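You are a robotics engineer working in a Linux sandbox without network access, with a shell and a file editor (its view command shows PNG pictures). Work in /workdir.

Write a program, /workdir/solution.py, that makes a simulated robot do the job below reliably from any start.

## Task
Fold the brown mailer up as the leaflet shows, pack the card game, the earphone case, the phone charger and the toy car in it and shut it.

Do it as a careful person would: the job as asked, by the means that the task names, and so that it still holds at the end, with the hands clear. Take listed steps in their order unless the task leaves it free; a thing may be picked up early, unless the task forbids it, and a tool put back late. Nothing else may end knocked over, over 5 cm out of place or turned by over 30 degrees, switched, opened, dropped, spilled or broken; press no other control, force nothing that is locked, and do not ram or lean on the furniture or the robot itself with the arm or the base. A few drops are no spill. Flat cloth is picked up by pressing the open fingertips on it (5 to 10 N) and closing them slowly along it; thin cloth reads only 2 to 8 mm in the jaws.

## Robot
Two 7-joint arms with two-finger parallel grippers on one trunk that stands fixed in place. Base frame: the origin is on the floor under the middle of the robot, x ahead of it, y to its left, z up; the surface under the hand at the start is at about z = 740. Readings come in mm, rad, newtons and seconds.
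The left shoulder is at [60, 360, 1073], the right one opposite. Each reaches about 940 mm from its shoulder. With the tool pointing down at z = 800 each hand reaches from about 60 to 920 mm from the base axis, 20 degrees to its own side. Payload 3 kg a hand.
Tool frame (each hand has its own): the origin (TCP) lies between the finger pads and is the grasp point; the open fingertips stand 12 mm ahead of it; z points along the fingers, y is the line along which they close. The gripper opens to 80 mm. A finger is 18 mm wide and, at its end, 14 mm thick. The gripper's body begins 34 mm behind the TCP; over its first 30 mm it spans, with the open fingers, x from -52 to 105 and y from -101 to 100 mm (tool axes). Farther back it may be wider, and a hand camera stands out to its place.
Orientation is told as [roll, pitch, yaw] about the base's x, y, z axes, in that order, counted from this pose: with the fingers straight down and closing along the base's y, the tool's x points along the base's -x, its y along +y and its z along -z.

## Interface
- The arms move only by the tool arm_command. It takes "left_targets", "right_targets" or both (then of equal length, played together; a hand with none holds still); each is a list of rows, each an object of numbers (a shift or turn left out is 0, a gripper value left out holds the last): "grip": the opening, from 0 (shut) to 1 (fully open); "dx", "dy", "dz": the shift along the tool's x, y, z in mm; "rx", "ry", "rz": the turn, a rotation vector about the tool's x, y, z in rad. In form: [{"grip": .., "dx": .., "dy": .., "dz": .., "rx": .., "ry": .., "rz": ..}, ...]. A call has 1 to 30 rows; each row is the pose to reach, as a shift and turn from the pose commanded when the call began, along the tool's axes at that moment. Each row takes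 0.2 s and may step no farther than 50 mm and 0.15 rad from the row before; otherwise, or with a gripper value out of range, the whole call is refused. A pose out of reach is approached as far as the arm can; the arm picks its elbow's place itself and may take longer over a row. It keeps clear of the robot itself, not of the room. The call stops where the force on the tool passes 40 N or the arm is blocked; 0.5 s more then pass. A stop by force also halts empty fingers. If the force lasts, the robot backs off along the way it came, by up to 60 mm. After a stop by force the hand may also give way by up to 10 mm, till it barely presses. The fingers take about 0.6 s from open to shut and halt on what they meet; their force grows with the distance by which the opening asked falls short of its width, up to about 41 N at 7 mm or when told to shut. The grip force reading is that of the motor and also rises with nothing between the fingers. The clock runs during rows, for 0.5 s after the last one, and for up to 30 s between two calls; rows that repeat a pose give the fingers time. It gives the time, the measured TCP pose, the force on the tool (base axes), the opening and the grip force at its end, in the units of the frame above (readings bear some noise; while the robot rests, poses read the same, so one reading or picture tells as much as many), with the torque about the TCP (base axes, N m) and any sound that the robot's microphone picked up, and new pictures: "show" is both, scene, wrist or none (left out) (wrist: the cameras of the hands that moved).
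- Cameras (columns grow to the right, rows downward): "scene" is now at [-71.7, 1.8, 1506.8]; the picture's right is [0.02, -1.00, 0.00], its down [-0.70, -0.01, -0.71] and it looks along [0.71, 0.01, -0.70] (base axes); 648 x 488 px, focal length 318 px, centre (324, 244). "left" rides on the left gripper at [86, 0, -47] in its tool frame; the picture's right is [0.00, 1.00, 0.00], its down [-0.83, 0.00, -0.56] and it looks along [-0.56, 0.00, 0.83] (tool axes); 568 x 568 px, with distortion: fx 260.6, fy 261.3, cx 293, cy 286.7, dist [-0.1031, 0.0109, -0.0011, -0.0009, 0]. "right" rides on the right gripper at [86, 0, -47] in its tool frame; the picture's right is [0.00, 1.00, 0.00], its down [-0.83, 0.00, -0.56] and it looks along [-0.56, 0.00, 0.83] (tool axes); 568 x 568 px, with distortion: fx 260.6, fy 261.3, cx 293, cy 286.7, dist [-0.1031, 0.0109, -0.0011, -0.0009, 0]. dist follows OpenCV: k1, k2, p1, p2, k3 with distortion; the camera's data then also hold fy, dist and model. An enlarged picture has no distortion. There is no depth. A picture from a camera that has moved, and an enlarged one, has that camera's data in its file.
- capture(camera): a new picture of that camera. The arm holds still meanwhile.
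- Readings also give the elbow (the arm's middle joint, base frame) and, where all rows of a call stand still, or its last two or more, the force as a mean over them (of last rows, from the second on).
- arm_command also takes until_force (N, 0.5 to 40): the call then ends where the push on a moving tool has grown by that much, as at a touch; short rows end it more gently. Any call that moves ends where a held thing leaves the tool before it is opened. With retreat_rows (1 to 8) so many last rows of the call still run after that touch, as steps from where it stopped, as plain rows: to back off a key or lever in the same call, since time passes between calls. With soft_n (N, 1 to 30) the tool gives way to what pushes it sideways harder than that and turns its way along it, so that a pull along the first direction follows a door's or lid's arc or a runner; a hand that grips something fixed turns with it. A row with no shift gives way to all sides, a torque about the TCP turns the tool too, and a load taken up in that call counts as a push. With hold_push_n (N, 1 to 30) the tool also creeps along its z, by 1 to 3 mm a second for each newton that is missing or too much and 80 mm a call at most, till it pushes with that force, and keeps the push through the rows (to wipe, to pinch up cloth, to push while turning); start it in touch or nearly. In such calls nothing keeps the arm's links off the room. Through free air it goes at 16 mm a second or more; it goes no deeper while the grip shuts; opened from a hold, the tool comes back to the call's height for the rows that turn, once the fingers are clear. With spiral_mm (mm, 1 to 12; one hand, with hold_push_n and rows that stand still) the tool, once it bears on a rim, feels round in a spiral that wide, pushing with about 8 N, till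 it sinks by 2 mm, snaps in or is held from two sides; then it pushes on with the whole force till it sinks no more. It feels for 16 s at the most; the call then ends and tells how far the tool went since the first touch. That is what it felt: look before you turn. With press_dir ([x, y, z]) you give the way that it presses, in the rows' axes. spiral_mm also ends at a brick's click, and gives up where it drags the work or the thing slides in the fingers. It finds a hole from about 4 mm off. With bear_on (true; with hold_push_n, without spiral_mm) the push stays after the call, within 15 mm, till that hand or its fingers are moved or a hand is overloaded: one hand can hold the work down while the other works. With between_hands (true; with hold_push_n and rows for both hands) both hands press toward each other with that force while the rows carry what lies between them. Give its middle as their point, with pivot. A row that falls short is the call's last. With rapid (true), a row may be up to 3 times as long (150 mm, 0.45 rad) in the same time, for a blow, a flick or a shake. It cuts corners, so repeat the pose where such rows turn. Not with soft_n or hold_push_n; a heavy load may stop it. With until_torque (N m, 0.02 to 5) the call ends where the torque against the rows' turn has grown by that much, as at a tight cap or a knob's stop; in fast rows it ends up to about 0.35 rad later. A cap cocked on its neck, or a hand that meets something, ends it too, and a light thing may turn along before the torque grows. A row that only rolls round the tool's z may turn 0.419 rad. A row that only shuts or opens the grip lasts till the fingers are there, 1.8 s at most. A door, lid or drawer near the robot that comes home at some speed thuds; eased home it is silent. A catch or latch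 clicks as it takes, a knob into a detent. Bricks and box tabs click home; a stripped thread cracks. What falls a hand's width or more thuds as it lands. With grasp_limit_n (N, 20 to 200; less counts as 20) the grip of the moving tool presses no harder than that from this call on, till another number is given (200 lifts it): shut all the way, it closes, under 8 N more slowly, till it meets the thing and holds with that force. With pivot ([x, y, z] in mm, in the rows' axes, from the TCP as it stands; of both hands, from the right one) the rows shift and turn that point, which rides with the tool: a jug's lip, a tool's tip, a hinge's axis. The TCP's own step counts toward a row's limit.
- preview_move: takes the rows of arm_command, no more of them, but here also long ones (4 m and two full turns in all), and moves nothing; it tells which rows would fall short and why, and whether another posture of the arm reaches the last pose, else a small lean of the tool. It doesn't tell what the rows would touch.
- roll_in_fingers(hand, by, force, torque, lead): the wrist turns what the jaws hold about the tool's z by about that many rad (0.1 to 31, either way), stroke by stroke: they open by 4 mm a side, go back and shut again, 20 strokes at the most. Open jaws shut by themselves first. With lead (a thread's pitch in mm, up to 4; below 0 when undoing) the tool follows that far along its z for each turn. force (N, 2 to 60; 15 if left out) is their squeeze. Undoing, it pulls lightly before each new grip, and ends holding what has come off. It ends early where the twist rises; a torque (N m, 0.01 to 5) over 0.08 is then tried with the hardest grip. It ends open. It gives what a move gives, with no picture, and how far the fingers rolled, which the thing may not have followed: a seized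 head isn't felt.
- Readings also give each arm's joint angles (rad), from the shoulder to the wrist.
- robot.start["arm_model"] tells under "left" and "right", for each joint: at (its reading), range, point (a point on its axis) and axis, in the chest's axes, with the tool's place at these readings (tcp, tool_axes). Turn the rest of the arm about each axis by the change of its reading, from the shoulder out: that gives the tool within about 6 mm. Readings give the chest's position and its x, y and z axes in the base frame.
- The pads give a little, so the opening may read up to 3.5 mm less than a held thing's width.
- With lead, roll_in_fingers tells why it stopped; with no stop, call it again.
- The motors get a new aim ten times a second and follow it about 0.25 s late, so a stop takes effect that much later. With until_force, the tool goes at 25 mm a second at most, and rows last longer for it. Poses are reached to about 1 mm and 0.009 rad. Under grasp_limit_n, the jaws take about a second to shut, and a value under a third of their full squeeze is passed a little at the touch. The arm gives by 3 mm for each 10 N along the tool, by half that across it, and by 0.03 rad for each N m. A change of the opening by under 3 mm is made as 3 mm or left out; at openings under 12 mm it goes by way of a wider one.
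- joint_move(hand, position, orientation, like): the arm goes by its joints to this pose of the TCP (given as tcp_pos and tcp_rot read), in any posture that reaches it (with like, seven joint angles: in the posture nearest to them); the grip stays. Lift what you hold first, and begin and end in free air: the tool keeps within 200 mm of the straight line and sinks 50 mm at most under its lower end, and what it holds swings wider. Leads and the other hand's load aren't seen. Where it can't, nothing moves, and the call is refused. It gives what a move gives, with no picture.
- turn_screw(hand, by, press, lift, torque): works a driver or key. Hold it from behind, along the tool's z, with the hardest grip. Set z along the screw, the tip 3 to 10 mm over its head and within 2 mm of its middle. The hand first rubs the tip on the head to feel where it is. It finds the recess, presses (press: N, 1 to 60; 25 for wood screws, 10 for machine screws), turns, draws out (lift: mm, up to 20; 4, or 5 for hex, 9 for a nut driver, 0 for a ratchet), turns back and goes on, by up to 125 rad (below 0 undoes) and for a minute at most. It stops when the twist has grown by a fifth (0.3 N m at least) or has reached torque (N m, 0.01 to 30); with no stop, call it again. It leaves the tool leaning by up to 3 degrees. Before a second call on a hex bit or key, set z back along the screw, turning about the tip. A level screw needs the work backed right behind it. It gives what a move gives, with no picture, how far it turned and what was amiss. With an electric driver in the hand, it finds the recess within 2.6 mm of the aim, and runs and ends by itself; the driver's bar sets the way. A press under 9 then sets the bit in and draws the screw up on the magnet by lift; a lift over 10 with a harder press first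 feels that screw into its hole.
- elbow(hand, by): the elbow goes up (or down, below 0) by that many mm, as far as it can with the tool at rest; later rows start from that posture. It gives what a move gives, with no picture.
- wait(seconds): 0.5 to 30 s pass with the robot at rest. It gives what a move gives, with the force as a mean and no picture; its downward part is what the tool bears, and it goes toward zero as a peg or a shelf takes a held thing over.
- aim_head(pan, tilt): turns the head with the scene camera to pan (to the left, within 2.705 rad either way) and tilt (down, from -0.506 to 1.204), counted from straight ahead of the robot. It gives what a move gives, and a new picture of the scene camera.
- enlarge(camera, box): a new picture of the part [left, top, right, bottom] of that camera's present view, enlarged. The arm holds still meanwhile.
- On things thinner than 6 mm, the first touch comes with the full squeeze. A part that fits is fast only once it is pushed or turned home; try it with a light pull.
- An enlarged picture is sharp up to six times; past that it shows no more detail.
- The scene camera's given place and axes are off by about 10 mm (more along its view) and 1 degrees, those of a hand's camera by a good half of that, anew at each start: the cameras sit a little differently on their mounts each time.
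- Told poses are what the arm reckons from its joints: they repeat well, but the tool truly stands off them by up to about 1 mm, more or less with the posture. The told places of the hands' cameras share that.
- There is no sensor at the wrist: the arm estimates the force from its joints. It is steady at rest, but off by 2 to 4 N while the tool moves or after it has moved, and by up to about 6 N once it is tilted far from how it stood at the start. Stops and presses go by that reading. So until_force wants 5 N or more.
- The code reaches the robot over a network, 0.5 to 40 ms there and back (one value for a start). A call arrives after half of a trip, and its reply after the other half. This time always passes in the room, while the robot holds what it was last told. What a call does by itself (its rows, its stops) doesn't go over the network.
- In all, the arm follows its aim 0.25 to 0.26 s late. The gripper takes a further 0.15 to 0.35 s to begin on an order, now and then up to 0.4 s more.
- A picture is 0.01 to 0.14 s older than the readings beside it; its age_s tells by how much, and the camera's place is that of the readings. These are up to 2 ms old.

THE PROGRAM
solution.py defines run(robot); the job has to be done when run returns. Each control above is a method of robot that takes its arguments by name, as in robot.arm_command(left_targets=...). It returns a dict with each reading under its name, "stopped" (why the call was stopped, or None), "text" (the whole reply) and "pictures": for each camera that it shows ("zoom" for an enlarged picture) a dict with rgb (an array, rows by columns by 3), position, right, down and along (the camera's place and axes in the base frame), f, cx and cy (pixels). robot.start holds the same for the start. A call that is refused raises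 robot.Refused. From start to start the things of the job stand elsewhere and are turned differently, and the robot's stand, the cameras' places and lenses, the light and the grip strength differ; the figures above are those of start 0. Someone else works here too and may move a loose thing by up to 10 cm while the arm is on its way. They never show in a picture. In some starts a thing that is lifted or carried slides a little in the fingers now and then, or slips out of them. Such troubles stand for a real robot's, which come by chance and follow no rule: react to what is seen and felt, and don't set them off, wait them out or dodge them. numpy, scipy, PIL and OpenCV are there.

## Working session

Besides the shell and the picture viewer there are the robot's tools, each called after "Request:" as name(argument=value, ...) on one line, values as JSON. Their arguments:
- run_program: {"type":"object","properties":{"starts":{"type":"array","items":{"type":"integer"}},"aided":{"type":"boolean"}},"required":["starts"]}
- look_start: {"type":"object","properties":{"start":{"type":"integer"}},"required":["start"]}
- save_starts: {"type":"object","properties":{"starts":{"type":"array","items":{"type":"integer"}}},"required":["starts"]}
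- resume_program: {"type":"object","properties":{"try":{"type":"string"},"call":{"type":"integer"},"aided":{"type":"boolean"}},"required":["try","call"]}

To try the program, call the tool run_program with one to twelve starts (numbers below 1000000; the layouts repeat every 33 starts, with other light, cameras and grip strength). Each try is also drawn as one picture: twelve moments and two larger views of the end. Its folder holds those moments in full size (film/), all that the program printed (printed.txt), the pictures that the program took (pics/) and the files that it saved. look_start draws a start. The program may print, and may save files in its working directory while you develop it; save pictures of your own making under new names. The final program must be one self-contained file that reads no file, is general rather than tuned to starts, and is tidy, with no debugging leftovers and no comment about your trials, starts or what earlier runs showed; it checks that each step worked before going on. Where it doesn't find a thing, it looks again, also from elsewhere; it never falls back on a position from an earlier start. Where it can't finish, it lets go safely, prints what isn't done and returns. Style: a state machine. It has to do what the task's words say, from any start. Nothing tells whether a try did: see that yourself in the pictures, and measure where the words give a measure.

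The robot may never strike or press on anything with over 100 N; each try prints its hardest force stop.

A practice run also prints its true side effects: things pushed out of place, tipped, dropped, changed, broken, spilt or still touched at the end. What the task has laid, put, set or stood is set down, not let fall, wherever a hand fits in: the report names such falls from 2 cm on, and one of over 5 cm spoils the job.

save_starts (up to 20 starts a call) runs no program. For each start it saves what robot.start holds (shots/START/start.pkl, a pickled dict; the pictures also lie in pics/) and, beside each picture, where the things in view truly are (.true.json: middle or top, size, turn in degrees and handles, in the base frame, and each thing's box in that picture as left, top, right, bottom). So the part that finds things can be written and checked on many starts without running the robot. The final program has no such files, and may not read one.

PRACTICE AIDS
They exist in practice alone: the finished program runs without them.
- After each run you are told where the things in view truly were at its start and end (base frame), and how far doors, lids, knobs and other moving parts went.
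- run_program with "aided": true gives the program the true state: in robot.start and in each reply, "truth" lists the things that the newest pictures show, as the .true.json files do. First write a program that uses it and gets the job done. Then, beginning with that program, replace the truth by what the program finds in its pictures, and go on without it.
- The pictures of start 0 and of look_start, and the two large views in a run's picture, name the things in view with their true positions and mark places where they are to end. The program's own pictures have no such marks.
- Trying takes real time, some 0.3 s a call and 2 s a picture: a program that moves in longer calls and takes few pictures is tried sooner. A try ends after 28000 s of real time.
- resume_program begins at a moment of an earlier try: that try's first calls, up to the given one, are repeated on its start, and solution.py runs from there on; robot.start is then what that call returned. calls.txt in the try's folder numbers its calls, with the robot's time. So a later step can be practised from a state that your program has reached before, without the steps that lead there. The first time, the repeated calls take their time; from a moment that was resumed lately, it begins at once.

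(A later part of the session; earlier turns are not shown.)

```bash
cd /workdir && cat cho.py && cat exp/e18.py && cat mk.sh && ls runs exp
```

```text
import numpy as np
from scipy.spatial.transform import Rotation as Rot
D=np.pi/180
R0=np.diag([-1.,1,-1])
def rv(v): return Rot.from_rotvec(v).as_matrix()
def Rz(a): return rv([0,0,a*D])
def V(*a): return np.array(a,float)
def cs(a): return V(np.cos(a*D),np.sin(a*D))
def T(yaw=0,lx=0,ly=0): return rv([-ly*D,lx*D,0])@Rz(yaw)@R0
def P(at,R,gap=None,off=(0,0,12)): return (V(*at)-R@V(*off),R,gap)
UP=(-9,0,12); LOW=(9,0,12)
def front_arc(th,x=-70):
    c,s=cs(th); lam=np.interp(th,[100,170],[30,18]); R=T(90,0,-lam)
    if th<=60: return P((x,-56.5-58*c-1.5*s+8,1.5+58*s-1.5*c-13.9),R,0,UP)
    r=np.interp(th,[60,120,180],[42,46,47]); y,z=-56.5-r*c-1.5*s,1.5+r*s-1.5*c
    z+=max(0,18*np.sin((th+lam-180)*D))
    return P((x,y,z),R,0,UP)
def fold_front(b):
    Rh=T(270,0,25); R=T(90,0,-30); x=-70; h=lambda z:P((50,21,z),Rh,50,LOW)
    b.move(left=[h(50),h(9)],right=[P((x,-128,60),R,0,UP),P((x,-126,10),R,0,UP)])
    b.move(left=[h(5),h(-5)],right=[P((x,-122,-8),R,0,UP),P((x,-112,-21),R,0,UP)],step=[16,6])
    b.move(right=[P((x,-106.5,-21),R,0,UP)]+[front_arc(a) for a in (0,10,20,30,40,50,60,75,90,105,120,135,148,158)],step=12); b.wait(6); b.see('F150')
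    b.move(right=[front_arc(a) for a in (140,120,100,80)]+[P((x,-110,75),R,0,UP)],step=20)
    b.move(left=[h(20),P((0,120,70),Rh)],step=[10,40]); b.see('F rel')
def back_arc(th,x=-62,lam=None):
    c,s=cs(th); lam=lam or np.interp(th,[0,20,45,90],[45,55,62,55])
    if th<=40: return P((x,56.5+58*c+1.5*s-7,1.5+58*s-1.5*c-7),T(270,0,lam),0,UP)
    r=np.interp(th,[40,90,150],[47,45,47])
    return P((x,56.5+r*c+1.5*s,1.5+r*s-1.5*c),T(270,0,lam),0,UP)
def fold_back(b):
    Rh=T(90,0,-24); x=-62; h=lambda y,z:P((45,y,z),Rh,50,LOW); w=lambda y,z,lam=30,x=x:P((x,y,z),T(270,0,lam),0,UP)
    b.move(right=[h(-40,85),h(5,80),h(-5,30),h(-18,9)],left=[w(200,70),w(260,60),w(290,50),w(289,10)])
    b.move(right=[h(-18,5),h(-18,-6)],left=[w(285,-8),w(275,-21)],step=[16,6])
    b.move(left=[w(268,-21),w(266,5),w(260,45),w(244,88,40),w(220,125,52),w(185,150,60),w(155,110,60),w(132,60,58),w(120,20,52),w(116,-5,48)],step=25); b.see('B in')
    b.move(left=[w(107,-5,48)]+[back_arc(a) for a in (10,20,30,40,52,65,80,95,110,120)],step=14); b.see('B120')
    b.move(left=[back_arc(a,lam=50) for a in (100,80,62)]+[w(100,40,38),w(100,40,38,10)],step=25)
    k=lambda y,z:P((10,y,z),T(90,0,-15),0,UP)
    b.move(right=[h(-15,12),h(5,40),h(5,80),k(-80,80),k(-80,50),k(-70,14),k(-60.5,8)],step=[10,30,30,40,30,30,10]); b.see('stop')
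    b.move(left=[back_arc(a,10,38) for a in (55,70,85,100,115,130,142,152,158)],step=12); b.wait(6); b.see('B150')
    b.move(left=[back_arc(a,10,38) for a in (140,120,100,80)]+[w(110,40,38,10),w(190,50,38,10)],step=20)
    b.move(right=[k(-85,25),k(-110,80)]); b.see('B rel')
def M(s,at,yaw,out=0,back=0,gap=None,off=(0,0,12)):
    """pose for the right side (s=1), mirrored for the left (s=-1)"""
    return P((s*at[0],at[1],at[2]),T(90+s*(yaw-90),s*out,back),gap,(off[0],s*off[1],off[2]))
def holder(s,F=90,z=0,gap=0):
    c,n=cs(F); r=38+z
    return M(s,(-68-z*.47,-56.5-r*c,1.5+r*n),0,-25,F-90,gap)
def front_ear(s,e,far=0):
    c,n=cs(e); r=np.interp(e,[0,40,150],[44,39,38]); d=np.interp(e,[0,90,165],[14,13,12])+far
    return M(s,(90+r*c+d*n,-56.5+r*n-d*c,32),np.interp(e,[0,120],[150,138]),np.interp(e,[0,120],[20,8]),0,0)
def back_ear(s,e,far=0):
    c,n=cs(e); k=lambda *v:np.interp(e,[15,60,140],v); d=k(19,14,10)+far; r=k(44,39,38)
    return M(s,(90+r*c+d*n,60-r*n+d*c,k(28,33,34)),k(180,152,110),k(34,26,7),k(-22,-12,-13),0)
def about(p,point,v):
    R=rv(V(*v)*D); return (R@(p[0]-point)+point,R@p[1],p[2])
def up(p,d): return (p[0]+V(0,0,d),p[1],p[2])
def drawn(p,d): return (p[0]-d*p[1][:,2],p[1],p[2])
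def fold_ears(b,s):
    W='right' if s>0 else 'left'; mv=lambda way,**k:b.move(**{W:way},**k)
    mv([M(s,(150,-90,100),150,20,0,0),front_ear(s,0,18)])
    mv([front_ear(s,e) for e in (0,20,40,60,80,100,120,140,155,166)],step=14); b.see('front ear')
    mv([up(front_ear(s,155,2),45),M(s,(150,10,85),165,30,-10,0),M(s,(175,70,50),180,34,-22),M(s,(165,88,32),180,34,-22),back_ear(s,0,9)],step=30)
    mv([back_ear(s,e) for e in (0,20,40,60,80,100,120,140,155,170,180)],step=14); b.see('back ear')
    g=lambda y,z,gap:M(s,(91,y,z),90,0,2,gap)
    mv([up(back_ear(s,165,2),45),g(25,88,44),g(25,88,44),g(40,42,44)]+[g(40,42,0)]*4,step=25); b.see('pinch')
    mv([about(g(40,42,0),V(0,56.5,1.5),(a,0,0)) for a in (6,12,18,22,26)],until_force=12); b.see('pull')
    mv([b.here(W,30)]*3+[up(b.here(W),70)],step=25); b.see('ears')
def moved(p,x,y,w,z=0): return (Rz(w)@p[0]+V(x,y,z),Rz(w)@p[1],p[2])
def carry(b,h,grip,x,y,yaw,lift=22):
    d=b.M.T@(V(x,y,740)-b.o); w0=np.arctan2(b.M[1,0],b.M[0,0])/D; n=int(abs(yaw-w0)/8)+2
    b.move(**{h:[up(grip,lift)]+[moved(grip,d[0]*f,d[1]*f,(yaw-w0)*f,lift) for f in np.linspace(0,1,n)[1:]]+[moved(grip,d[0],d[1],yaw-w0,0)]*2},step=[12]+[40]*(n-1)+[10,10],turn=.145)
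    b.frame(x,y,yaw)
def gap(p,g): return (p[0],p[1],g)
def strip_point(o,al,r):
    """point of the inner wall's outer face, r from its fold, with the outer wall at o and the two top folds at al in all"""
    return V(93.3,1.5)+58*cs(o)+7*cs(o+al/2)+r*cs(o+al)+1.5*cs(o+al-90)
def side_pose(s,xz,lean,gap,corner):
    return M(s,(xz[0],-8,xz[1]),90,lean,-8,gap,(0,gap/2+corner,12))
def fold_side(b,s):
    W,H=('right','left') if s>0 else ('left','right'); mv=lambda way,**k:b.move(**{W:way},**k)
    p=lambda x,z,lean=22,gap=0,corner=14:side_pose(s,(x,z),lean,gap,corner)
    mv([p(232,80),p(232,10)])
    mv([p(228,-8),p(219,-16),p(210,-16)],step=10)
    way=[side_pose(s,strip_point(o,al,57)+V(-5,-9),22,0,14) for o,al in ((0,0),(8,6),(16,13),(24,20))]
    way+=[side_pose(s,strip_point(o,al,47),25,g,14) for o,al,g in ((34,28,10),(45,36,25),(58,48,40),(70,60,55))]
    mv(way,step=14); b.see('up')
    b.move(**{W:[side_pose(s,strip_point(o,al,r),lean,g,c) for o,al,r,lean,g,c in ((82,72,46,25,62,12),(90,85,45,25,62,6),(90,100,44,22,60,0))]},step=12); b.see('over')
    way=[]
    for al,lean in ((115,18),(130,13),(145,8),(160,4)):
        q=strip_point(90,al,42); way.append(side_pose(s,q,lean,(95-q[0])/np.cos(lean*D)+1,0))
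    mv(way,step=8); b.see('160')
    mv([M(s,(89.8,-8,20),90,0,-8,4)]*4,step=5); b.see('click')
    mv([M(s,(89.8,-8,20),90,0,-8,30)]*3+[M(s,(89.8,-8,90),90,0,-8,30)]); b.see('done')
def main(b,robot):
    b.frame(453,149,0)
    b.move(left=[P((20,110,70),T(270,0,25))],right=[P((-70,-128,70),T(90,0,-30),0,UP)])
    fold_front(b); b.locate(); fold_back(b); b.locate()
    g=lambda z,gp:P((-22,-58,z),T(0),gp)
    b.move(left=[P((0,215,150),T(300,0,25)),P((0,150,270),T(330)),P((-22,-70,260),T(0),40),g(75,40)],right=[P((0,-250,150),T(90,0,-15))]); 
    b.move(left=[g(38,40)]+[g(38,0)]*4,step=20); b.see('grip')
    carry(b,'left',g(38,0),498,150,-130); b.see('carried')
    b.move(left=[g(38,34)]*2+[g(85,34)],step=25); b.locate()
    b.move(left=[holder(1,86,50,34),holder(1,86,0,34)]+[holder(1,86)]*4+[holder(1,90)],right=[M(1,(200,-60,150),160,20,0,0)],step=25); b.see('hold'); b.locate()
    fold_ears(b,1); fold_side(b,1)
#!/bin/sh
cd /workdir; cat lib.py cho.py exp/$1.py > solution.py; date
exp:
e1.py
e10.py
e11.py
e12.py
e13.py
e14.py
e15.py
e16.py
e17.py
e18.py
e2.py
e3.py
e4.py
e5.py
e6.py
e7.py
e8.py
e9.py

runs:
002_start0
003_start0
004_start1
005_start1
006_start1
007_start1
008_start1
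009_start1
010_start1
011_start1
012_start1
013_start3
014_start3
015_start3
016_start3
017_start3
018_start3
019_start3
020_start3
021_start3
022_start3
023_start3
024_start3
025_start3
026_start3
027_start3
028_start3
```

```bash
cd /workdir && cat sur.py && cat sb.py && cat t1.py t3.py && cat exp/e14.py
```

```text
"""Own MuJoCo stand-in: hinged blank + two compliant floating hands, same calls as the robot."""
import numpy as np, mujoco, cv2, pickle
from scipy.spatial.transform import Rotation as Rot
D=np.pi/180
R0=np.diag([-1.,1,-1])
def mir(P,sx=1,sy=1): return [(x*sx,y*sy) for x,y in P]
def box(x0,x1,y0,y1): return [(x0,y0),(x1,y0),(x1,y1),(x0,y1)]
EAR=[(90,59.9),(143,59.9),(143,97),(118,111),(90,113)]
WING=[(82,117),(96,121),(110,131),(122,146),(131,165),(131,201),(82,218)]
TUCK=[(-77,224.4),(77,224.4),(77,257),(71,271),(57,277),(-57,277),(-71,271),(-77,257)]
# name: parent, polygon, pivot, axis, hinge length
PAN={'F':('base',box(-90,90,-114.5,-56.5),(0,-56.5),(-1,0),180),'B':('base',box(-90,90,56.5,114.4),(0,56.5),(1,0),180),
     'lid':('B',box(-82,82,114.4,224.4),(0,114.4),(1,0),164),'tuck':('lid',TUCK,(0,224.4),(1,0),154)}
for n,s in (('L',-1),('R',1)):
    PAN[n+'Fe']=('F',mir(EAR,s,-1),(90*s,-86),(0,-s),54); PAN[n+'Be']=('B',mir(EAR,s,1),(90*s,86),(0,-s),54)
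    PAN[n+'o']=('base',mir(box(93.3,151.3,-57.5,57.5),s),(93.3*s,0),(0,-s),113)
    PAN[n+'t']=(n+'o',mir(box(151.3,158.3,-54.5,54.5),s),(151.3*s,0),(0,-s),110)
    PAN[n+'i']=(n+'t',mir([(158.3,-54.3),(214.2,-51),(214.2,51),(158.3,54.3)],s),(158.3*s,0),(0,-s),110)
    PAN[n+'w']=('lid',mir(WING,s),(82*s,167),(0,-s),101)
ITEMS={'card game':((45,68,17),.06,'.1 .6 .2'),'earphone case':((58,44,20),.05,'.15 .15 .15'),'phone charger':((64,36,20),.05,'.95 .95 .95'),'toy car':((70,30,19),.04,'.8 .1 .1')}
def f(a): return ' '.join('%.6g'%v for v in np.ravel(a))
def xml(P):
    A=[]; t=1.4
    def panel(n):
        poly=box(-93,93,-56.5,56.5) if n=='base' else PAN[n][1]
        A.append(f'<mesh name="{n}" vertex="{f([(x/1e3,y/1e3,z/1e3) for x,y in poly for z in (-t,t)])}"/>')
        pp=np.array(poly)/1e3; lo,hi=pp.min(0),pp.max(0)
        isbox=len(poly)==4 and n[1:]!='i'
        g=f'type="box" pos="{f([*(lo+hi)/2,0])}" size="{f([*(hi-lo)/2,t/1e3])}"' if isbox else f'type="mesh" mesh="{n}"'
        s=f'<geom name="{n}" {g} density="{P["dens"]}" friction="{P["mu"]}" rgba=".8 .6 .35 1"/>'
        if n!='base':
            _,_,pv,ax,L=PAN[n]; k=P['k']*L/180
            s+=f'<joint name="{n}" pos="{f([pv[0]/1e3,pv[1]/1e3,0])}" axis="{f([*ax,0])}" stiffness="{k}" damping="{k*.03}" frictionloss="{k*P["band"]*D}" armature="2e-5" range="{P["neg"]} 179" solreffriction=".004 1" solimpfriction=".999 .9999 .001" solreflimit=".004 1"/>'
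        return s+''.join(f'<body name="{c}">{panel(c)}</body>' for c in PAN if PAN[c][0]==n)
    x,y,w=P['pose']
    B=f'<body name="base" pos="{x/1e3} {y/1e3} .7415" euler="0 0 {w}"><freejoint/>{panel("base")}</body>'
    for sg,nm in ((1,'p'),(-1,'m')):
        A.append(f'<mesh name="fu{nm}" vertex="{f([(x*w_/1e3,sg*y/1e3,z/1e3) for x in (-1,1) for y,z,w_ in ((2,-6,9),(14,-6,9),(26,-26,10.5),(26,-34,10.5),(11,-34,10.5),(11,-26,10.5))])}"/>')
    A.append(f'<mesh name="palm" vertex="{f([(x*a/1e3,y*b/1e3,z/1e3) for x in (-1,1) for y in (-1,1) for a,b,z in ((13,94,-34),(20,101,-45),(22,100,-90),(20,90,-110))])}"/>')
    E=''; ACT=''
    for h in ('left','right'):
        fing=''
        for sg,nm in ((1,'p'),(-1,'m')):
            fing+=f'''<body name="{h}{nm}" gravcomp="1"><joint name="{h}{nm}" type="slide" axis="0 {sg} 0" range="0 .04" damping="60" armature=".5"/>
            <geom name="{h}.pad{nm}" type="box" pos="0 {sg*.004} .003" size=".0092 .004 .0092" mass=".01" friction="{P['mup']}" rgba=".15 .15 .15 1"/>
            <geom name="{h}.tip{nm}" type="box" pos="0 {sg*.011} .003" size=".009 .003 .009" mass=".01" friction="{P['muf']}"/>
            <geom name="{h}.fing{nm}" type="mesh" mesh="fu{nm}" mass=".01" friction="{P['muf']}"/></body>'''
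        B+=f'''<body name="{h}T" mocap="true"/><body name="{h}" gravcomp="1"><freejoint name="{h}"/><inertial pos="0 0 0" mass="2" diaginertia=".022 .022 .022"/>
        <geom name="{h}.palm" type="mesh" mesh="palm" friction="{P['muf']}"/><geom name="{h}.flange" type="cylinder" pos="0 0 -.1" size=".032 .012"/>
        <geom name="{h}.wrist" type="cylinder" pos="0 0 -.19" size=".046 .078"/><geom name="{h}.box" type="box" pos="-.042 0 -.065" size=".011 .016 .02" rgba=".2 .2 .2 1"/>
        <geom name="{h}.cam" type="box" pos=".095 0 -.065" euler="0 -34 0" size=".013 .021 .013" rgba=".2 .2 .2 1"/><geom name="{h}.stalk" type="capsule" fromto=".03 0 -.095 .085 0 -.072" size=".005" rgba=".2 .2 .2 1"/>
        <geom name="{h}.pilot" type="capsule" fromto="-.03 -.03 -.135 -.065 -.065 -.128" size=".018"/>{fing}</body>'''
        E+=f'<weld body1="{h}T" body2="{h}" solref="-700 -60" solimp=".5 .5 .001"/><joint joint1="{h}p" joint2="{h}m" solref=".004 1" solimp=".99 .99 .001"/>'
        ACT+=f'<position name="{h}" joint="{h}p" kp="40000" forcerange="-{2*P["grip"]} {2*P["grip"]}"/>'
    for n in 'LR':
        for j in 'oti': E+=f'<joint name="{n}{j}" joint1="{n}{j}" polycoef="1.5708 0 0 0 0" active="false" solref=".004 1" solimp=".99 .99 .001"/>'
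    for n,(sz,m,c) in ITEMS.items():
        if n in P['items']:
            x,y,z,w=P['items'][n]
            B+=f'<body name="{n}" pos="{x/1e3} {y/1e3} {z/1e3}" euler="0 0 {w}"><freejoint/><geom name="{n}" type="box" size="{f(np.array(sz)/2e3)}" mass="{m}" friction=".6" rgba="{c} 1"/></body>'
    e=P['edge']/1e3
    return f'''<mujoco><option timestep=".001" integrator="implicitfast" cone="elliptic" impratio="10" noslip_iterations="{P['noslip']}"/>
    <default><geom solref=".004 1" solimp=".98 .999 .0005" rgba=".9 .9 .9 1" friction=".5"/></default><asset>{''.join(A)}</asset>
    <worldbody><geom name="table" type="box" pos="{e+.4} .3 .725" size=".4 .8 .015" friction="{P['mu']}" rgba=".5 .56 .56 1"/>{B}</worldbody><equality>{E}</equality><actuator>{ACT}</actuator></mujoco>'''
DEF=dict(pose=(600,150,0),edge=420,k=.18,band=8,keep=.556,mu=.55,muf=1.1,mup=.6,dens=180,neg=-179,grip=41,items={},noslip=2,creep=12)
class Sim:
    class Refused(Exception): pass
    def __init__(s,**kw):
        s.P=dict(DEF,**kw); s.m=m=mujoco.MjModel.from_xml_string(xml(s.P)); s.d=d=mujoco.MjData(m)
        s.adr=np.array([m.joint(n).qposadr[0] for n in PAN]); s.cmd={}; s.aim={}; s.g={}
        for h,y in (('left',300),('right',-250)):
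            s.cmd[h]=(np.array([560.,y,1050]),R0.copy()); s.aim[h]=[s.cmd[h][0].copy(),Rot.from_matrix(R0)]; s.g[h]=80
            a=m.joint(h).qposadr[0]; d.qpos[a:a+3]=s.cmd[h][0]/1e3; d.qpos[a+3:a+7]=np.roll(s.aim[h][1].as_quat(),1)
            for k in 'pm': d.qpos[m.joint(h+k).qposadr[0]]=.04
        s.frames=[]; s.every=0; s.view=dict(az=-60,el=25,dist=520); s.touch={}; s.peak={h:0 for h in s.cmd}; s.latched=set(); s.track=[]
        s.tick(s.cmd,10); s.start=s.read(None)
    def place(s,h,p,R):
        s.cmd[h]=(p.copy(),R.copy()); s.aim[h]=[p.copy(),Rot.from_matrix(R)]; a=s.m.joint(h).qposadr[0]
        s.d.qpos[a:a+3]=p/1e3; s.d.qpos[a+3:a+7]=np.roll(s.aim[h][1].as_quat(),1); s.tick(s.cmd,1)
    def setang(s,**a):
        for n,v in a.items():
            j=s.m.joint(n).qposadr[0]; s.d.qpos[j]=v*D; s.m.qpos_spring[j]=v*D
    def ang(s): return {n:s.d.qpos[a]/D for n,a in zip(PAN,s.adr)}
    def pose(s,n='base'):
        b=s.d.body(n); R=b.xmat.reshape(3,3); return b.xpos*1e3,R
    def force(s,h):
        F=np.zeros(3); c6=np.zeros(6); m,d=s.m,s.d; root=m.body(h).id
        for i in range(d.ncon):
            c=d.contact[i]; r1,r2=m.body_rootid[m.geom_bodyid[c.geom1]],m.body_rootid[m.geom_bodyid[c.geom2]]
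            if (r1==root)==(r2==root): continue
            mujoco.mj_contactForce(m,d,i,c6); v=c.frame.reshape(3,3).T@c6[:3]; F+=v if r2==root else -v
            a,b=m.geom(c.geom1).name,m.geom(c.geom2).name
            if r2==root: a,b=b,a
            if a.split('.')[1][:3] not in ('pad','tip','fin') or '.' in b: s.touch[a+'>'+b]=max(s.touch.get(a+'>'+b,0),c6[0])
        return F
    def tick(s,goal,n=1,sense=False):
        m,d=s.m,s.d
        for _ in range(n):
            for i,h in enumerate(('left','right')):
                a=s.aim[h]; a[0]+=(goal[h][0]-a[0])*.1
                if _==0 or True: a[1]=a[1]*Rot.from_rotvec((a[1].inv()*Rot.from_matrix(goal[h][1])).as_rotvec()*.1)
                d.mocap_pos[i]=a[0]/1e3; d.mocap_quat[i]=np.roll(a[1].as_quat(),1)
                d.ctrl[i]+=np.clip((s.g[h]-(7 if s.g[h]==0 else 0))/2e3-d.ctrl[i],-.0007,.0007) if d.time>0 else .04
            mujoco.mj_step(m,d,10)
            th=d.qpos[s.adr]/D; c=m.qpos_spring[s.adr]/D; kp=s.P['keep']
            up=np.minimum(th-33,np.maximum((th-27)*kp,0)); dn=np.maximum(th+33,np.minimum((th+27)*kp,0))
            m.qpos_spring[s.adr]=np.minimum(np.maximum(c,np.minimum(np.maximum(up,np.where(c>=0,(th-27)*kp,-1e9)),th-27)),np.maximum(np.minimum(dn,np.where(c<=0,(th+27)*kp,1e9)),th+27))*D
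            A=dict(zip(PAN,th))
            m.qpos_spring[s.adr]+=np.where(th>120,np.maximum(0,(th-27)*kp+s.P['creep']-c),0)*D*.01/4
            for k in 'LR':
                if k not in s.latched and A[k+'o']>84 and A[k+'o']+A[k+'t']+A[k+'i']>265:
                    s.latched.add(k)
                    for j in 'oti': d.eq_active[m.equality(k+j).id]=1
            if s.every and round(d.time*100)%round(s.every*100)==0: s.snap('%.1f'%d.time)
    def read(s,stopped):
        r={'stopped':stopped,'text':'','time':s.d.time,'pictures':{}}
        for h in s.cmd:
            p,R=s.pose(h); r[h+'_tcp_pos']=p.round(1); r[h+'_tcp_rot']=Rot.from_matrix(R@R0).as_euler('xyz').round(3)
            r[h+'_wrist_force']=s.force(h).round(1); r[h+'_finger_gap']=round(2e3*s.d.qpos[s.m.joint(h+'p').qposadr[0]],1)
        return r
    def arm_command(s,left_targets=None,right_targets=None,until_force=None,show=None,grasp_limit_n=None,**kw):
        rows={h:t for h,t in (('left',left_targets),('right',right_targets)) if t}; n=len(next(iter(rows.values())))
        assert n<=30; base=dict(s.cmd); stopped=None; F0={h:s.force(h) for h in rows}
        if grasp_limit_n:
            for h in rows: s.m.actuator_forcerange[s.m.actuator(h).id]=np.array([-2,2])*min(grasp_limit_n,s.P['grip'])
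        for k in range(n):
            prev=dict(s.cmd); new=dict(s.cmd); sub=4
            for h in rows:
                w=rows[h][k]; p,R=base[h]
                new[h]=(p+R@[w.get(a,0) for a in ('dx','dy','dz')],R@Rot.from_rotvec([w.get(a,0) for a in ('rx','ry','rz')]).as_matrix())
                dist=np.linalg.norm(new[h][0]-prev[h][0])
                assert dist<=50.01 and Rot.from_matrix(prev[h][1].T@new[h][1]).magnitude()<=.1501,(h,k)
                if 'grip' in w:
                    if dist<.01: sub=max(sub,int(abs(w['grip']*80-s.g[h])/7)+2)
                    s.g[h]=w['grip']*80
                if until_force: sub=max(sub,int(dist/25/.05))
            s.track.append((s.d.time,new))
            for j in range(1,sub+1):
                for u in range(5):
                    fr=(j-1+(u+1)/5)/sub
                    if u in (0,2): s.cmd={h:(prev[h][0]+(new[h][0]-prev[h][0])*fr,prev[h][1]@Rot.from_rotvec(Rot.from_matrix(prev[h][1].T@new[h][1]).as_rotvec()*fr).as_matrix()) for h in new}
                    s.tick(s.cmd)
                for h in s.cmd:
                    F=s.force(h); s.peak[h]=max(s.peak[h],np.linalg.norm(F))
                    if np.linalg.norm(F)>40: stopped='force'
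                    if until_force and h in rows and (F0[h]-F)@(new[h][0]-prev[h][0])>until_force*max(1e-6,np.linalg.norm(new[h][0]-prev[h][0])): stopped='touch'
                if stopped: break
            if stopped:
                s.cmd={h:(s.pose(h)[0].copy(),s.pose(h)[1].copy()) if h in rows else s.cmd[h] for h in s.cmd}; break
            s.cmd=new
        s.tick(s.cmd,50); return s.read(stopped)
    def wait(s,seconds): s.tick(s.cmd,int(seconds*100)); return s.read(None)
    def image(s,az,el,dist,at=(0,30,50),size=(400,300),fov=.42):
        p,R=s.pose(); w=np.arctan2(R[1,0],R[0,0]); M=Rot.from_euler('z',w).as_matrix()
        c=(np.array([p[0],p[1],740])+M@np.array(at,float))/1e3; u=M@[np.cos(el*D)*np.cos(az*D),np.cos(el*D)*np.sin(az*D),np.sin(el*D)]
        o=c+u*dist*3/1e3; rt=np.cross([0,0,1],u); rt/=np.linalg.norm(rt); up=np.cross(u,rt); W,H=size
        X,Y=np.meshgrid(np.linspace(-1,1,W)*fov/3,np.linspace(1,-1,H)*fov/3*H/W)
        v=X[...,None]*rt+Y[...,None]*up-u; gid=np.full((H,W),-1); ds=np.full((H,W),1e9); nm=np.zeros((H,W,3))
        for g,(pts,eq) in enumerate(s.hulls()):
            Rg=s.d.geom_xmat[g].reshape(3,3); q=pts@Rg.T+s.d.geom_xpos[g]-o; z=-q@u
            cx=(q@rt/z/(fov/3)+1)/2*W; cy=H/2-q@up/z/(fov/3)*W/2
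            sl=(slice(max(0,int(cy.min())-1),max(0,int(cy.max())+2)),slice(max(0,int(cx.min())-1),max(0,int(cx.max())+2))) if g else (slice(None),slice(None))
            vv=v[sl]
            if not vv.size: continue
            N=eq[:,:3]@Rg.T; den=vv@N.T; t=-(N@(o-s.d.geom_xpos[g])+eq[:,3])/np.where(abs(den)<1e-12,1e-12,den)
            tin=np.where(den<0,t,-1e9); k=tin.argmax(-1); tin=tin.max(-1); ok=(tin<np.where(den>0,t,1e9).min(-1))&(tin<ds[sl])
            ds[sl][ok]=tin[ok]; gid[sl][ok]=g; nm[sl][ok]=N[k[ok]]
        gid=gid.ravel()
        L=u*.6+up*.7+rt*.3; sh=.45+.55*np.abs(nm.reshape(-1,3)@(L/np.linalg.norm(L)))
        im=np.where(gid[:,None]>=0,s.m.geom_rgba[gid][:,:3]*sh[:,None],.25).reshape(H,W,3); g=gid.reshape(H,W)
        im[:-1,:-1][(g[:-1,:-1]!=g[1:,:-1])|(g[:-1,:-1]!=g[:-1,1:])]*=.45
        return np.ascontiguousarray((im[...,::-1]*255).astype(np.uint8))
    def hulls(s):
        if not hasattr(s,'H'):
            from scipy.spatial import ConvexHull
            s.H=[]; m=s.m; A=np.linspace(0,2*np.pi,12,endpoint=False)
                z=m.geom_size[g]; t=m.geom_type[g]
                if t==7: i=m.geom_dataid[g]; P=m.mesh_vert[m.mesh_vertadr[i]:m.mesh_vertadr[i]+m.mesh_vertnum[i]].astype(float)
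                elif t==6: P=np.array([[a,b,c] for a in (-1,1) for b in (-1,1) for c in (-1,1)])*z
                else: P=np.array([[z[0]*np.cos(a),z[0]*np.sin(a),c*(z[1]+(z[0]*.7 if t==3 else 0))] for a in A for c in (-1,1)])
                s.H.append((P,np.unique(ConvexHull(P).equations.round(6),axis=0)))
        return s.H
    def snap(s,tag='',**kw):
        im=s.image(**dict(s.view,**kw)); cv2.putText(im,str(tag),(3,14),0,.45,(0,255,255)); s.frames.append(im)
    def film(s,cols=4,out='/workdir/pics/m.png'):
        fr=s.frames+[s.frames[0]*0]*(-len(s.frames)%cols)
        cv2.imwrite(out,np.vstack([np.hstack(fr[i:i+cols]) for i in range(0,len(fr),cols)]))
    def state(s): return pickle.dumps((s.d.qpos.copy(),s.d.qvel.copy(),s.d.ctrl.copy(),s.d.time,s.m.qpos_spring.copy(),s.d.eq_active.copy(),s.cmd,s.aim,s.g,s.latched))
    def restore(s,b):
        s.d.qpos[:],s.d.qvel[:],s.d.ctrl[:],s.d.time,s.m.qpos_spring[:],s.d.eq_active[:],s.cmd,s.aim,s.g,s.latched=pickle.loads(b)
        s.tick(s.cmd,1); s.start=s.read(None)
    def truth(s):
        p,R=s.pose(); a=s.ang()
        return dict(x=p[0],y=p[1],z=p[2],yaw=np.arctan2(R[1,0],R[0,0])/D,tilt=np.arccos(min(1,R[2,2]))/D,ang=a)
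"""Bot for the stand-in"""
import time,sys; from sur import *; from lib import Bot,rpy2R,logR
import numpy as np
class SB(Bot):
    quiet=False; err=np.zeros(3)
    def move(s,step=40,turn=.13,**kw):
        ways={h:[(s.o+s.M@w[0],s.M@w[1],w[2]) for w in kw.pop(h)] for h in ('left','right') if h in kw}
        n=max(map(len,ways.values()))
        ways={h:w+[w[-1]]*(n-len(w)) for h,w in ways.items()}
        r=s.run(ways,step=step,turn=turn,say=False,**kw)
        if r['stopped']=='force': s.stops+=1; s.quiet or print('   STOP')
        return r
    def dense(s,h,way,step,turn):
        st=np.resize(step,len(way)) if np.ndim(step) else [step]*len(way); p,R=s.p[h],s.R[h]; cnt=[]
        for w,t in zip(way,st):
            cnt.append(int(max(np.ceil(np.linalg.norm(w[0]-p)/t-1e-6),np.ceil(np.linalg.norm(logR(R.T@w[1]))/turn-1e-6),1))); p,R=w[0],w[1]
        return cnt
    stops=0
    def locate(s):
        q=s.r.truth(); s.frame(q['x']+s.err[0],q['y']+s.err[1],q['yaw']+s.err[2]); s.ang=q['ang']
    def see(s,tag,**kw):
        q=s.r.truth(); r=s.r; s.ang=q['ang']; s.log=getattr(s,'log',{}); s.log[tag]=q
        if s.quiet: return
        d=s.M.T@(np.array([q['x'],q['y'],q['z']])-s.o)
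        print('%-8s t%.0f d(%.0f %.0f %.0f) yaw%.0f tilt%.0f'%(tag,r.d.time,*d,q['yaw'],q['tilt']),' '.join('%s=%.0f'%kv for kv in q['ang'].items() if abs(kv[1])>2.5),'| pk %.0f %.0f'%tuple(r.peak.values()),*['%s:%.0f'%(k.replace('left','L').replace('right','R'),v) for k,v in r.touch.items()],*r.latched)
        r.touch={}; r.peak={h:0 for h in r.peak}; r.snap(tag,**kw)
from sb import *; import cho
s=Sim(pose=(455,150,0)); b=SB(s); b.locate(); s.view=dict(az=195,el=15,dist=520,at=(0,60,70))
cho.fold_front(b); cho.fold_back(b); s.film(4); open('st1.pkl','wb').write(s.state())
from sb import *; from cho import *
s=Sim(pose=(500,150,-130)); b=SB(s); s.setang(F=78,B=77,lid=-10); s.d.qpos[s.adr[:2]]+=.13; b.locate(); s.view=dict(az=-35,el=25,dist=480,at=(60,0,70))
def put(h,p): s.place(h,b.o+b.M@p[0],b.M@p[1]); b.p[h],b.R[h]=s.cmd[h]
put('left',holder(1,86,50)); put('right',M(1,(200,0,150),180,30))
b.move(left=[holder(1,86,50,30),holder(1,86,0,30)]+[holder(1,86)]*3+[holder(1,90)]); b.see('hold')
fold_ears(b,1); open('st2.pkl','wb').write(s.state())
fold_side(b,1); s.film(4)
def drag(b,x,y,w,step=14):
    x0,y0,w0=b.pose['centre'][0],b.pose['centre'][1],b.pose['yaw']
    a=(90-(w0+w)/2)*D; u=V(np.cos(a),np.sin(a),0)*125+0
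    if abs(np.sin(a))>.9: u=u*.85
    def at(f,z):
        o=V(x0+(x-x0)*f,y0+(y-y0)*f,740+z); M=Rz(w0+(w-w0)*f); out={}
        for h,s in (('left',1),('right',-1)):
            R=T(0,0,20*s); out[h]=(o+M@(s*u+V(20,25,0))-R@V(0,14*s,12),R,0)
        return out
    def go(l,**kw): b.run({h:[p[h] for p in l] for h in HANDS},**kw)
    go([at(0,50),at(0,9)],say=False,step=48)
    go([at(0,.5)],step=5,say=False)
    go([at(f,.5) for f in np.linspace(0,1,5)[1:]],step=step)
    go([at(1,30)],step=20,say=False)
    b.look('drag',size=260,reframe=True)
def run(robot):
    b=Bot(robot); b.truth(robot.start,say=False); b.frame(*b.pose['centre'][:2],3.3)
    for k in range(3):
        drag(b,451,150,0)
        if abs(b.pose['centre'][0]-451)<5 and abs(b.pose['yaw'])<3: break
    P,H='right','left'; x=-57; off=(9,0,12)
    def c(th,press=0):
        t=th*D; lam=min(30,180-th); R=T(270,0,-lam); e=14
        if th<=60: y,z=-56.5-58*np.cos(t)-1.5*np.sin(t)+e*.5,1.5+58*np.sin(t)-1.5*np.cos(t)-e*.866
        else: r=44+(th-60)/20; y,z=-56.5-r*np.cos(t)-1.5*np.sin(t),1.5+r*np.sin(t)-1.5*np.cos(t)+max(0,th-120)/20
        return b.W((x,y,z-press),R,off)
    R=T(270,0,-30); Rh=T(270,0,20)
    b.run({H:[b.W((30,40,40),Rh)+(70,),b.W((30,40,14),Rh)],P:[b.W((x,-125,50),R,off),b.W((x,-122,10),R,off)]},say=False)
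    b.run({H:[b.W((30,40,-1),Rh)],P:[b.W((x,-119,-15),R,off)]},step=7)
    b.go(P,b.W((x,-108,-15),R,off),*[c(a) for a in range(0,121,10)],step=12)
    b.look(120)
    b.go(H,b.W((30,44,25),Rh),b.W((30,160,70),Rh),step=25)
    for w in (0,5,15):
        b.go(P,*[c(a) for a in (130,140,150,160,168,174,180)],c(180,5),step=8)
        if w: b.wait(w)
        b.look(180)
        b.go(P,*[c(a) for a in (175,160,140,120,100,80)],say=False)
        b.look('rel',reframe=True)
        b.go(P,*[c(a) for a in (95,110,120)],say=False)
```

```bash
cd /workdir && cat runs/028_start3/printed.txt && cat runs/028_start3/calls.txt | cut -c1-200 && ls runs/028_start3 runs/028_start3/pics runs/028_start3/film
```

```text
F150 t=30 l[51. 14.  6.] F[-3.  2. 23.] g50 r[-69. -23.  22.] F[-4. -5.  8.] g0
  TRUTH  ([454.0, 152.0, 741.0], -1.0, 0) Lo=-0 Lt=-0 Li=-0 Ro=-0 Rt=-0 F=150 B=0 LFe=-42 RFe=-42 RBe=0
F rel t=34 l[ -0. 119.  70.] F[0. 0. 1.] g50 r[ -70. -118.   70.] F[-1.  0. -0.] g0
  TRUTH  ([454.0, 151.0, 742.0], 0.0, 0) Lo=-0 F=88 B=-0 lid=-0 tuck=0 LFe=-19 LBe=0 RBe=0 Lw=0 Rw=0
  TRUTH locate ([454.0, 151.0, 742.0], 0.0, 0) Lo=-0 F=88 B=-0 lid=-0 tuck=0 LFe=-19 LBe=0 RBe=0 Lw=0 Rw=0
B in t=42 l[-63. 122. -12.] F[0. 4. 2.] g0 r[ 46. -10.   7.] F[-4. -4. 18.] g50
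  TRUTH  ([454.0, 151.0, 741.0], 0.0, 0) Ro=0 Rt=-0 Ri=0 F=88 B=27 lid=35 RFe=-19 LBe=0 RBe=0 Lw=0
B120 t=45 l[-62.  43.  35.] F[-0.  8.  5.] g0 r[ 46. -10.   7.] F[-3. -5. 18.] g50
  TRUTH  ([454.0, 151.0, 741.0], 0.0, 0) Lo=-0 Ro=0 F=88 B=117 lid=-0 RFe=-19 LBe=0 RBe=0 Lw=0 Rw=0
stop t=50 l[ 10. 108.  35.] F[1. 2. 1.] g0 r[ 11. -69.   6.] F[-1. -0. -0.] g0
  TRUTH  ([454.0, 148.0, 741.0], 0.0, 0) Ro=0 F=88 B=60 lid=15 LFe=-19 RFe=-18 LBe=0 RBe=0 Lw=0 Rw=0
B150 t=60 l[11. 22. 16.] F[0. 6. 4.] g0 r[ 11. -71.   6.] F[-1. -4.  1.] g0
  TRUTH  ([454.0, 140.0, 768.0], 1.0, 29) Lo=-0 Ro=1 Rt=-0 F=115 B=93 lid=3 LFe=-19 RFe=-16 LBe=0 RBe=0
B rel t=64 l[ 10. 197.  45.] F[1. 0. 1.] g0 r[  11. -119.   78.] F[ 0.  0. -1.] g0
  TRUTH  ([454.0, 148.0, 741.0], 0.0, 0) F=88 B=52 lid=13 tuck=-1 LFe=-19 RFe=-15 LBe=0 RBe=0 Lw=0 Rw=0
  TRUTH locate ([454.0, 148.0, 741.0], 0.0, 0) F=88 B=52 lid=13 tuck=-1 LFe=-19 RFe=-15 LBe=0 RBe=0 Lw=0 Rw=0
grip t=73 l[-22. -58.  38.] F[-0.  1.  1.] g3 r[   1. -250.  151.] F[ 1. -1. -1.] g0
  TRUTH  ([455.0, 147.0, 742.0], 0.0, 0) Lo=-0 Lt=-0 Li=-0 Ro=1 F=89 B=52 lid=13 LFe=-19 RFe=-15 LBe=0
carried t=78 l[-22. -58.  38.] F[-1.  1.  1.] g3 r[221. 129. 151.] F[ 0.  1. -1.] g0
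  TRUTH  ([497.0, 150.0, 742.0], -130.0, 0) Lo=-0 Lt=-0 Li=-0 Ro=1 F=90 B=49 LFe=-19 RFe=-15 LBe=0 Rw=0
  TRUTH locate ([496.0, 150.0, 742.0], -130.0, 0) Lo=0 Lt=-0 Ro=1 F=88 B=49 lid=13 LFe=-19 RFe=-15 LBe=0 Rw=0
hold t=84 l[-69. -57.  40.] F[-1.  0.  1.] g3 r[200. -60. 150.] F[-0. -0. -0.] g0
  TRUTH  ([496.0, 150.0, 742.0], -130.0, 0) Lo=0 Lt=-0 Li=0 Rt=-0 Ri=0 F=90 B=49 LFe=-19 RFe=-15 LBe=0
  TRUTH locate ([496.0, 150.0, 742.0], -130.0, 0) Lo=0 Lt=-0 Li=0 Rt=-0 Ri=0 F=90 B=49 LFe=-19 RFe=-15 LBe=0
front ear t=90 l[-69. -57.  40.] F[-1. -3.  2.] g3 r[ 56. -35.  32.] F[1. 2. 0.] g0
  TRUTH  ([495.0, 151.0, 742.0], -131.0, 0) Lo=0 Lt=-0 Li=0 Ro=0 Rt=-0 F=90 B=48 LFe=-19 RFe=172 RBe=0
back ear t=97 l[-68. -56.  39.] F[-2.  0.  2.] g3 r[52. 50. 34.] F[ 0. -1. -0.] g0
  TRUTH  ([497.0, 150.0, 742.0], -130.0, 0) Lo=0 Lt=-0 Ro=0 F=90 B=41 lid=13 LFe=-19 RFe=88 RBe=-1 Rw=0
pinch t=101 l[-68. -56.  39.] F[-1.  1.  2.] g3 r[91. 41. 42.] F[ 1. -0.  1.] g0
  TRUTH  ([497.0, 150.0, 742.0], -130.0, 0) Lo=0 Lt=-0 Ro=0 Rt=-0 F=90 B=41 LFe=-19 RFe=88 RBe=-1 Rw=0
pull t=103 l[-68. -56.  39.] F[-2.  0. -0.] g3 r[91. 24. 31.] F[ 1. -1.  0.] g0
  TRUTH  ([497.0, 150.0, 742.0], -130.0, 0) Lo=0 Lt=-0 Ro=0 Rt=-0 Ri=0 F=90 B=41 LFe=-19 RFe=88 RBe=-1
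ears t=105 l[-68. -56.  39.] F[-2. -0.  0.] g3 r[ 91.  24. 101.] F[ 1. -0. -0.] g30
  TRUTH  ([497.0, 150.0, 742.0], -130.0, 0) Lo=0 Lt=-0 Li=-0 Ro=0 Rt=-0 F=90 LFe=-19 RFe=88 RBe=-1 Rw=0
up t=112 l[-69. -56.  39.] F[-2. -0.  1.] g3 r[121.  -6.  83.] F[ 2. -0.  2.] g55
  TRUTH  ([497.0, 150.0, 742.0], -130.0, 0) Lo=0 Lt=-0 Li=-0 Ro=90 Rt=9 Ri=8 F=90 LFe=-19 RFe=90 RBe=-1
over t=115 l[-68. -56.  39.] F[-0.  1.  1.] g3 r[72. -7. 47.] F[ 1. -1.  1.] g59
  TRUTH  ([497.0, 150.0, 742.0], -130.0, 0) Lo=0 Lt=-0 Ro=90 Rt=86 Ri=10 F=90 B=42 LFe=-19 RFe=90 RBe=-1
160 t=116 l[-68. -56.  39.] F[1. 1. 1.] g3 r[83. -8. 22.] F[-1. -1.  2.] g26
  TRUTH  ([496.0, 150.0, 742.0], -130.0, 0) Lo=0 Lt=-0 Ro=90 Rt=100 Ri=58 F=90 B=42 LFe=-19 RFe=90 RBe=-1
click t=118 l[-68. -56.  40.] F[1. 1. 0.] g3 r[89. -7. 25.] F[ 2. -1. 11.] g9
  TRUTH  ([497.0, 150.0, 742.0], -130.0, 0) Lo=0 Lt=-0 Ro=90 Rt=70 Ri=110 F=90 B=42 LFe=-19 RFe=90 RBe=-1
done t=120 l[-68. -56.  40.] F[-1.  1.  1.] g3 r[90. -8. 90.] F[ 0. -1. -0.] g30
  TRUTH  ([497.0, 150.0, 742.0], -130.0, 0) Lo=0 Lt=-0 Li=-0 Ro=90 Rt=70 Ri=109 F=90 LFe=-19 RFe=90 RBe=-1
1 2.9 s arm_command
2 3.9 s arm_command
3 7.6 s arm_command
4 8.5 s arm_command
5 8.6 s capture
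6 8.6 s enlarge
7 9.7 s arm_command
8 10.6 s arm_command
9 11.9 s arm_command
10 12.9 s arm_command
11 12.9 s enlarge
12 16.1 s arm_command
13 17.6 s arm_command
14 19.3 s arm_command
15 23.0 s arm_command
16 29.5 s wait
17 29.6 s capture
18 29.6 s enlarge
19 31.5 s arm_command
20 33.5 s arm_command
21 33.5 s enlarge
22 33.5 s enlarge
23 36.1 s arm_command
24 37.6 s arm_command
25 41.9 s arm_command
26 42.0 s enlarge
27 44.7 s arm_command
28 44.7 s enlarge
29 46.9 s arm_command
30 50.2 s arm_command
31 50.2 s enlarge
32 53.2 s arm_command
33 59.7 s wait
34 59.8 s enlarge
35 62.7 s arm_command
36 63.8 s arm_command
37 63.9 s enlarge
38 63.9 s enlarge
39 70.1 s arm_command
40 72.7 s arm_command
41 72.7 s enlarge
42 77.8 s arm_command
43 77.8 s enlarge
44 79.6 s arm_command
45 79.6 s enlarge
46 84.3 s arm_command
47 84.3 s enlarge
48 84.4 s enlarge
49 85.7 s arm_command
50 89.9 s arm_command
51 89.9 s enlarge
52 93.1 s arm_command
53 97.2 s arm_command
54 97.3 s enlarge
55 101.4 s arm_command
56 101.4 s enlarge
57 103.1 s arm_command
58 103.1 s enlarge
59 105.2 s arm_command
60 105.3 s enlarge
61 107.2 s arm_command
62 108.8 s arm_command
63 112.3 s arm_command
64 112.3 s enlarge
65 114.6 s arm_command
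66 114.6 s enlarge
67 115.9 s arm_command
68 116.0 s enlarge
69 117.5 s arm_command
70 117.5 s enlarge
71 119.9 s arm_command
72 119.9 s enlarge
runs/028_start3:
calls.txt
film
film.png
pics
printed.txt
solution.py

runs/028_start3/film:
00_13s.png
01_19s.png
02_30s.png
03_36s.png
04_50s.png
05_60s.png
06_78s.png
07_84s.png
08_97s.png
09_103s.png
10_115s.png
11_120s.png

runs/028_start3/pics:
015_zoom.json
015_zoom.png
023_scene.json
023_scene.png
024_zoom.json
024_zoom.png
027_zoom.json
027_zoom.png
028_zoom.json
028_zoom.png
034_zoom.json
034_zoom.png
036_zoom.json
036_zoom.png
040_zoom.json
040_zoom.png
044_zoom.json
044_zoom.png
047_zoom.json
047_zoom.png
048_zoom.json
048_zoom.png
052_zoom.json
052_zoom.png
055_zoom.json
055_zoom.png
057_zoom.json
057_zoom.png
060_zoom.json
060_zoom.png
061_zoom.json
061_zoom.png
065_zoom.json
065_zoom.png
069_zoom.json
069_zoom.png
071_zoom.json
071_zoom.png
074_zoom.json
074_zoom.png
076_zoom.json
076_zoom.png
081_zoom.json
081_zoom.png
084_zoom.json
084_zoom.png
086_zoom.json
086_zoom.png
088_zoom.json
088_zoom.png
090_zoom.json
090_zoom.png
```

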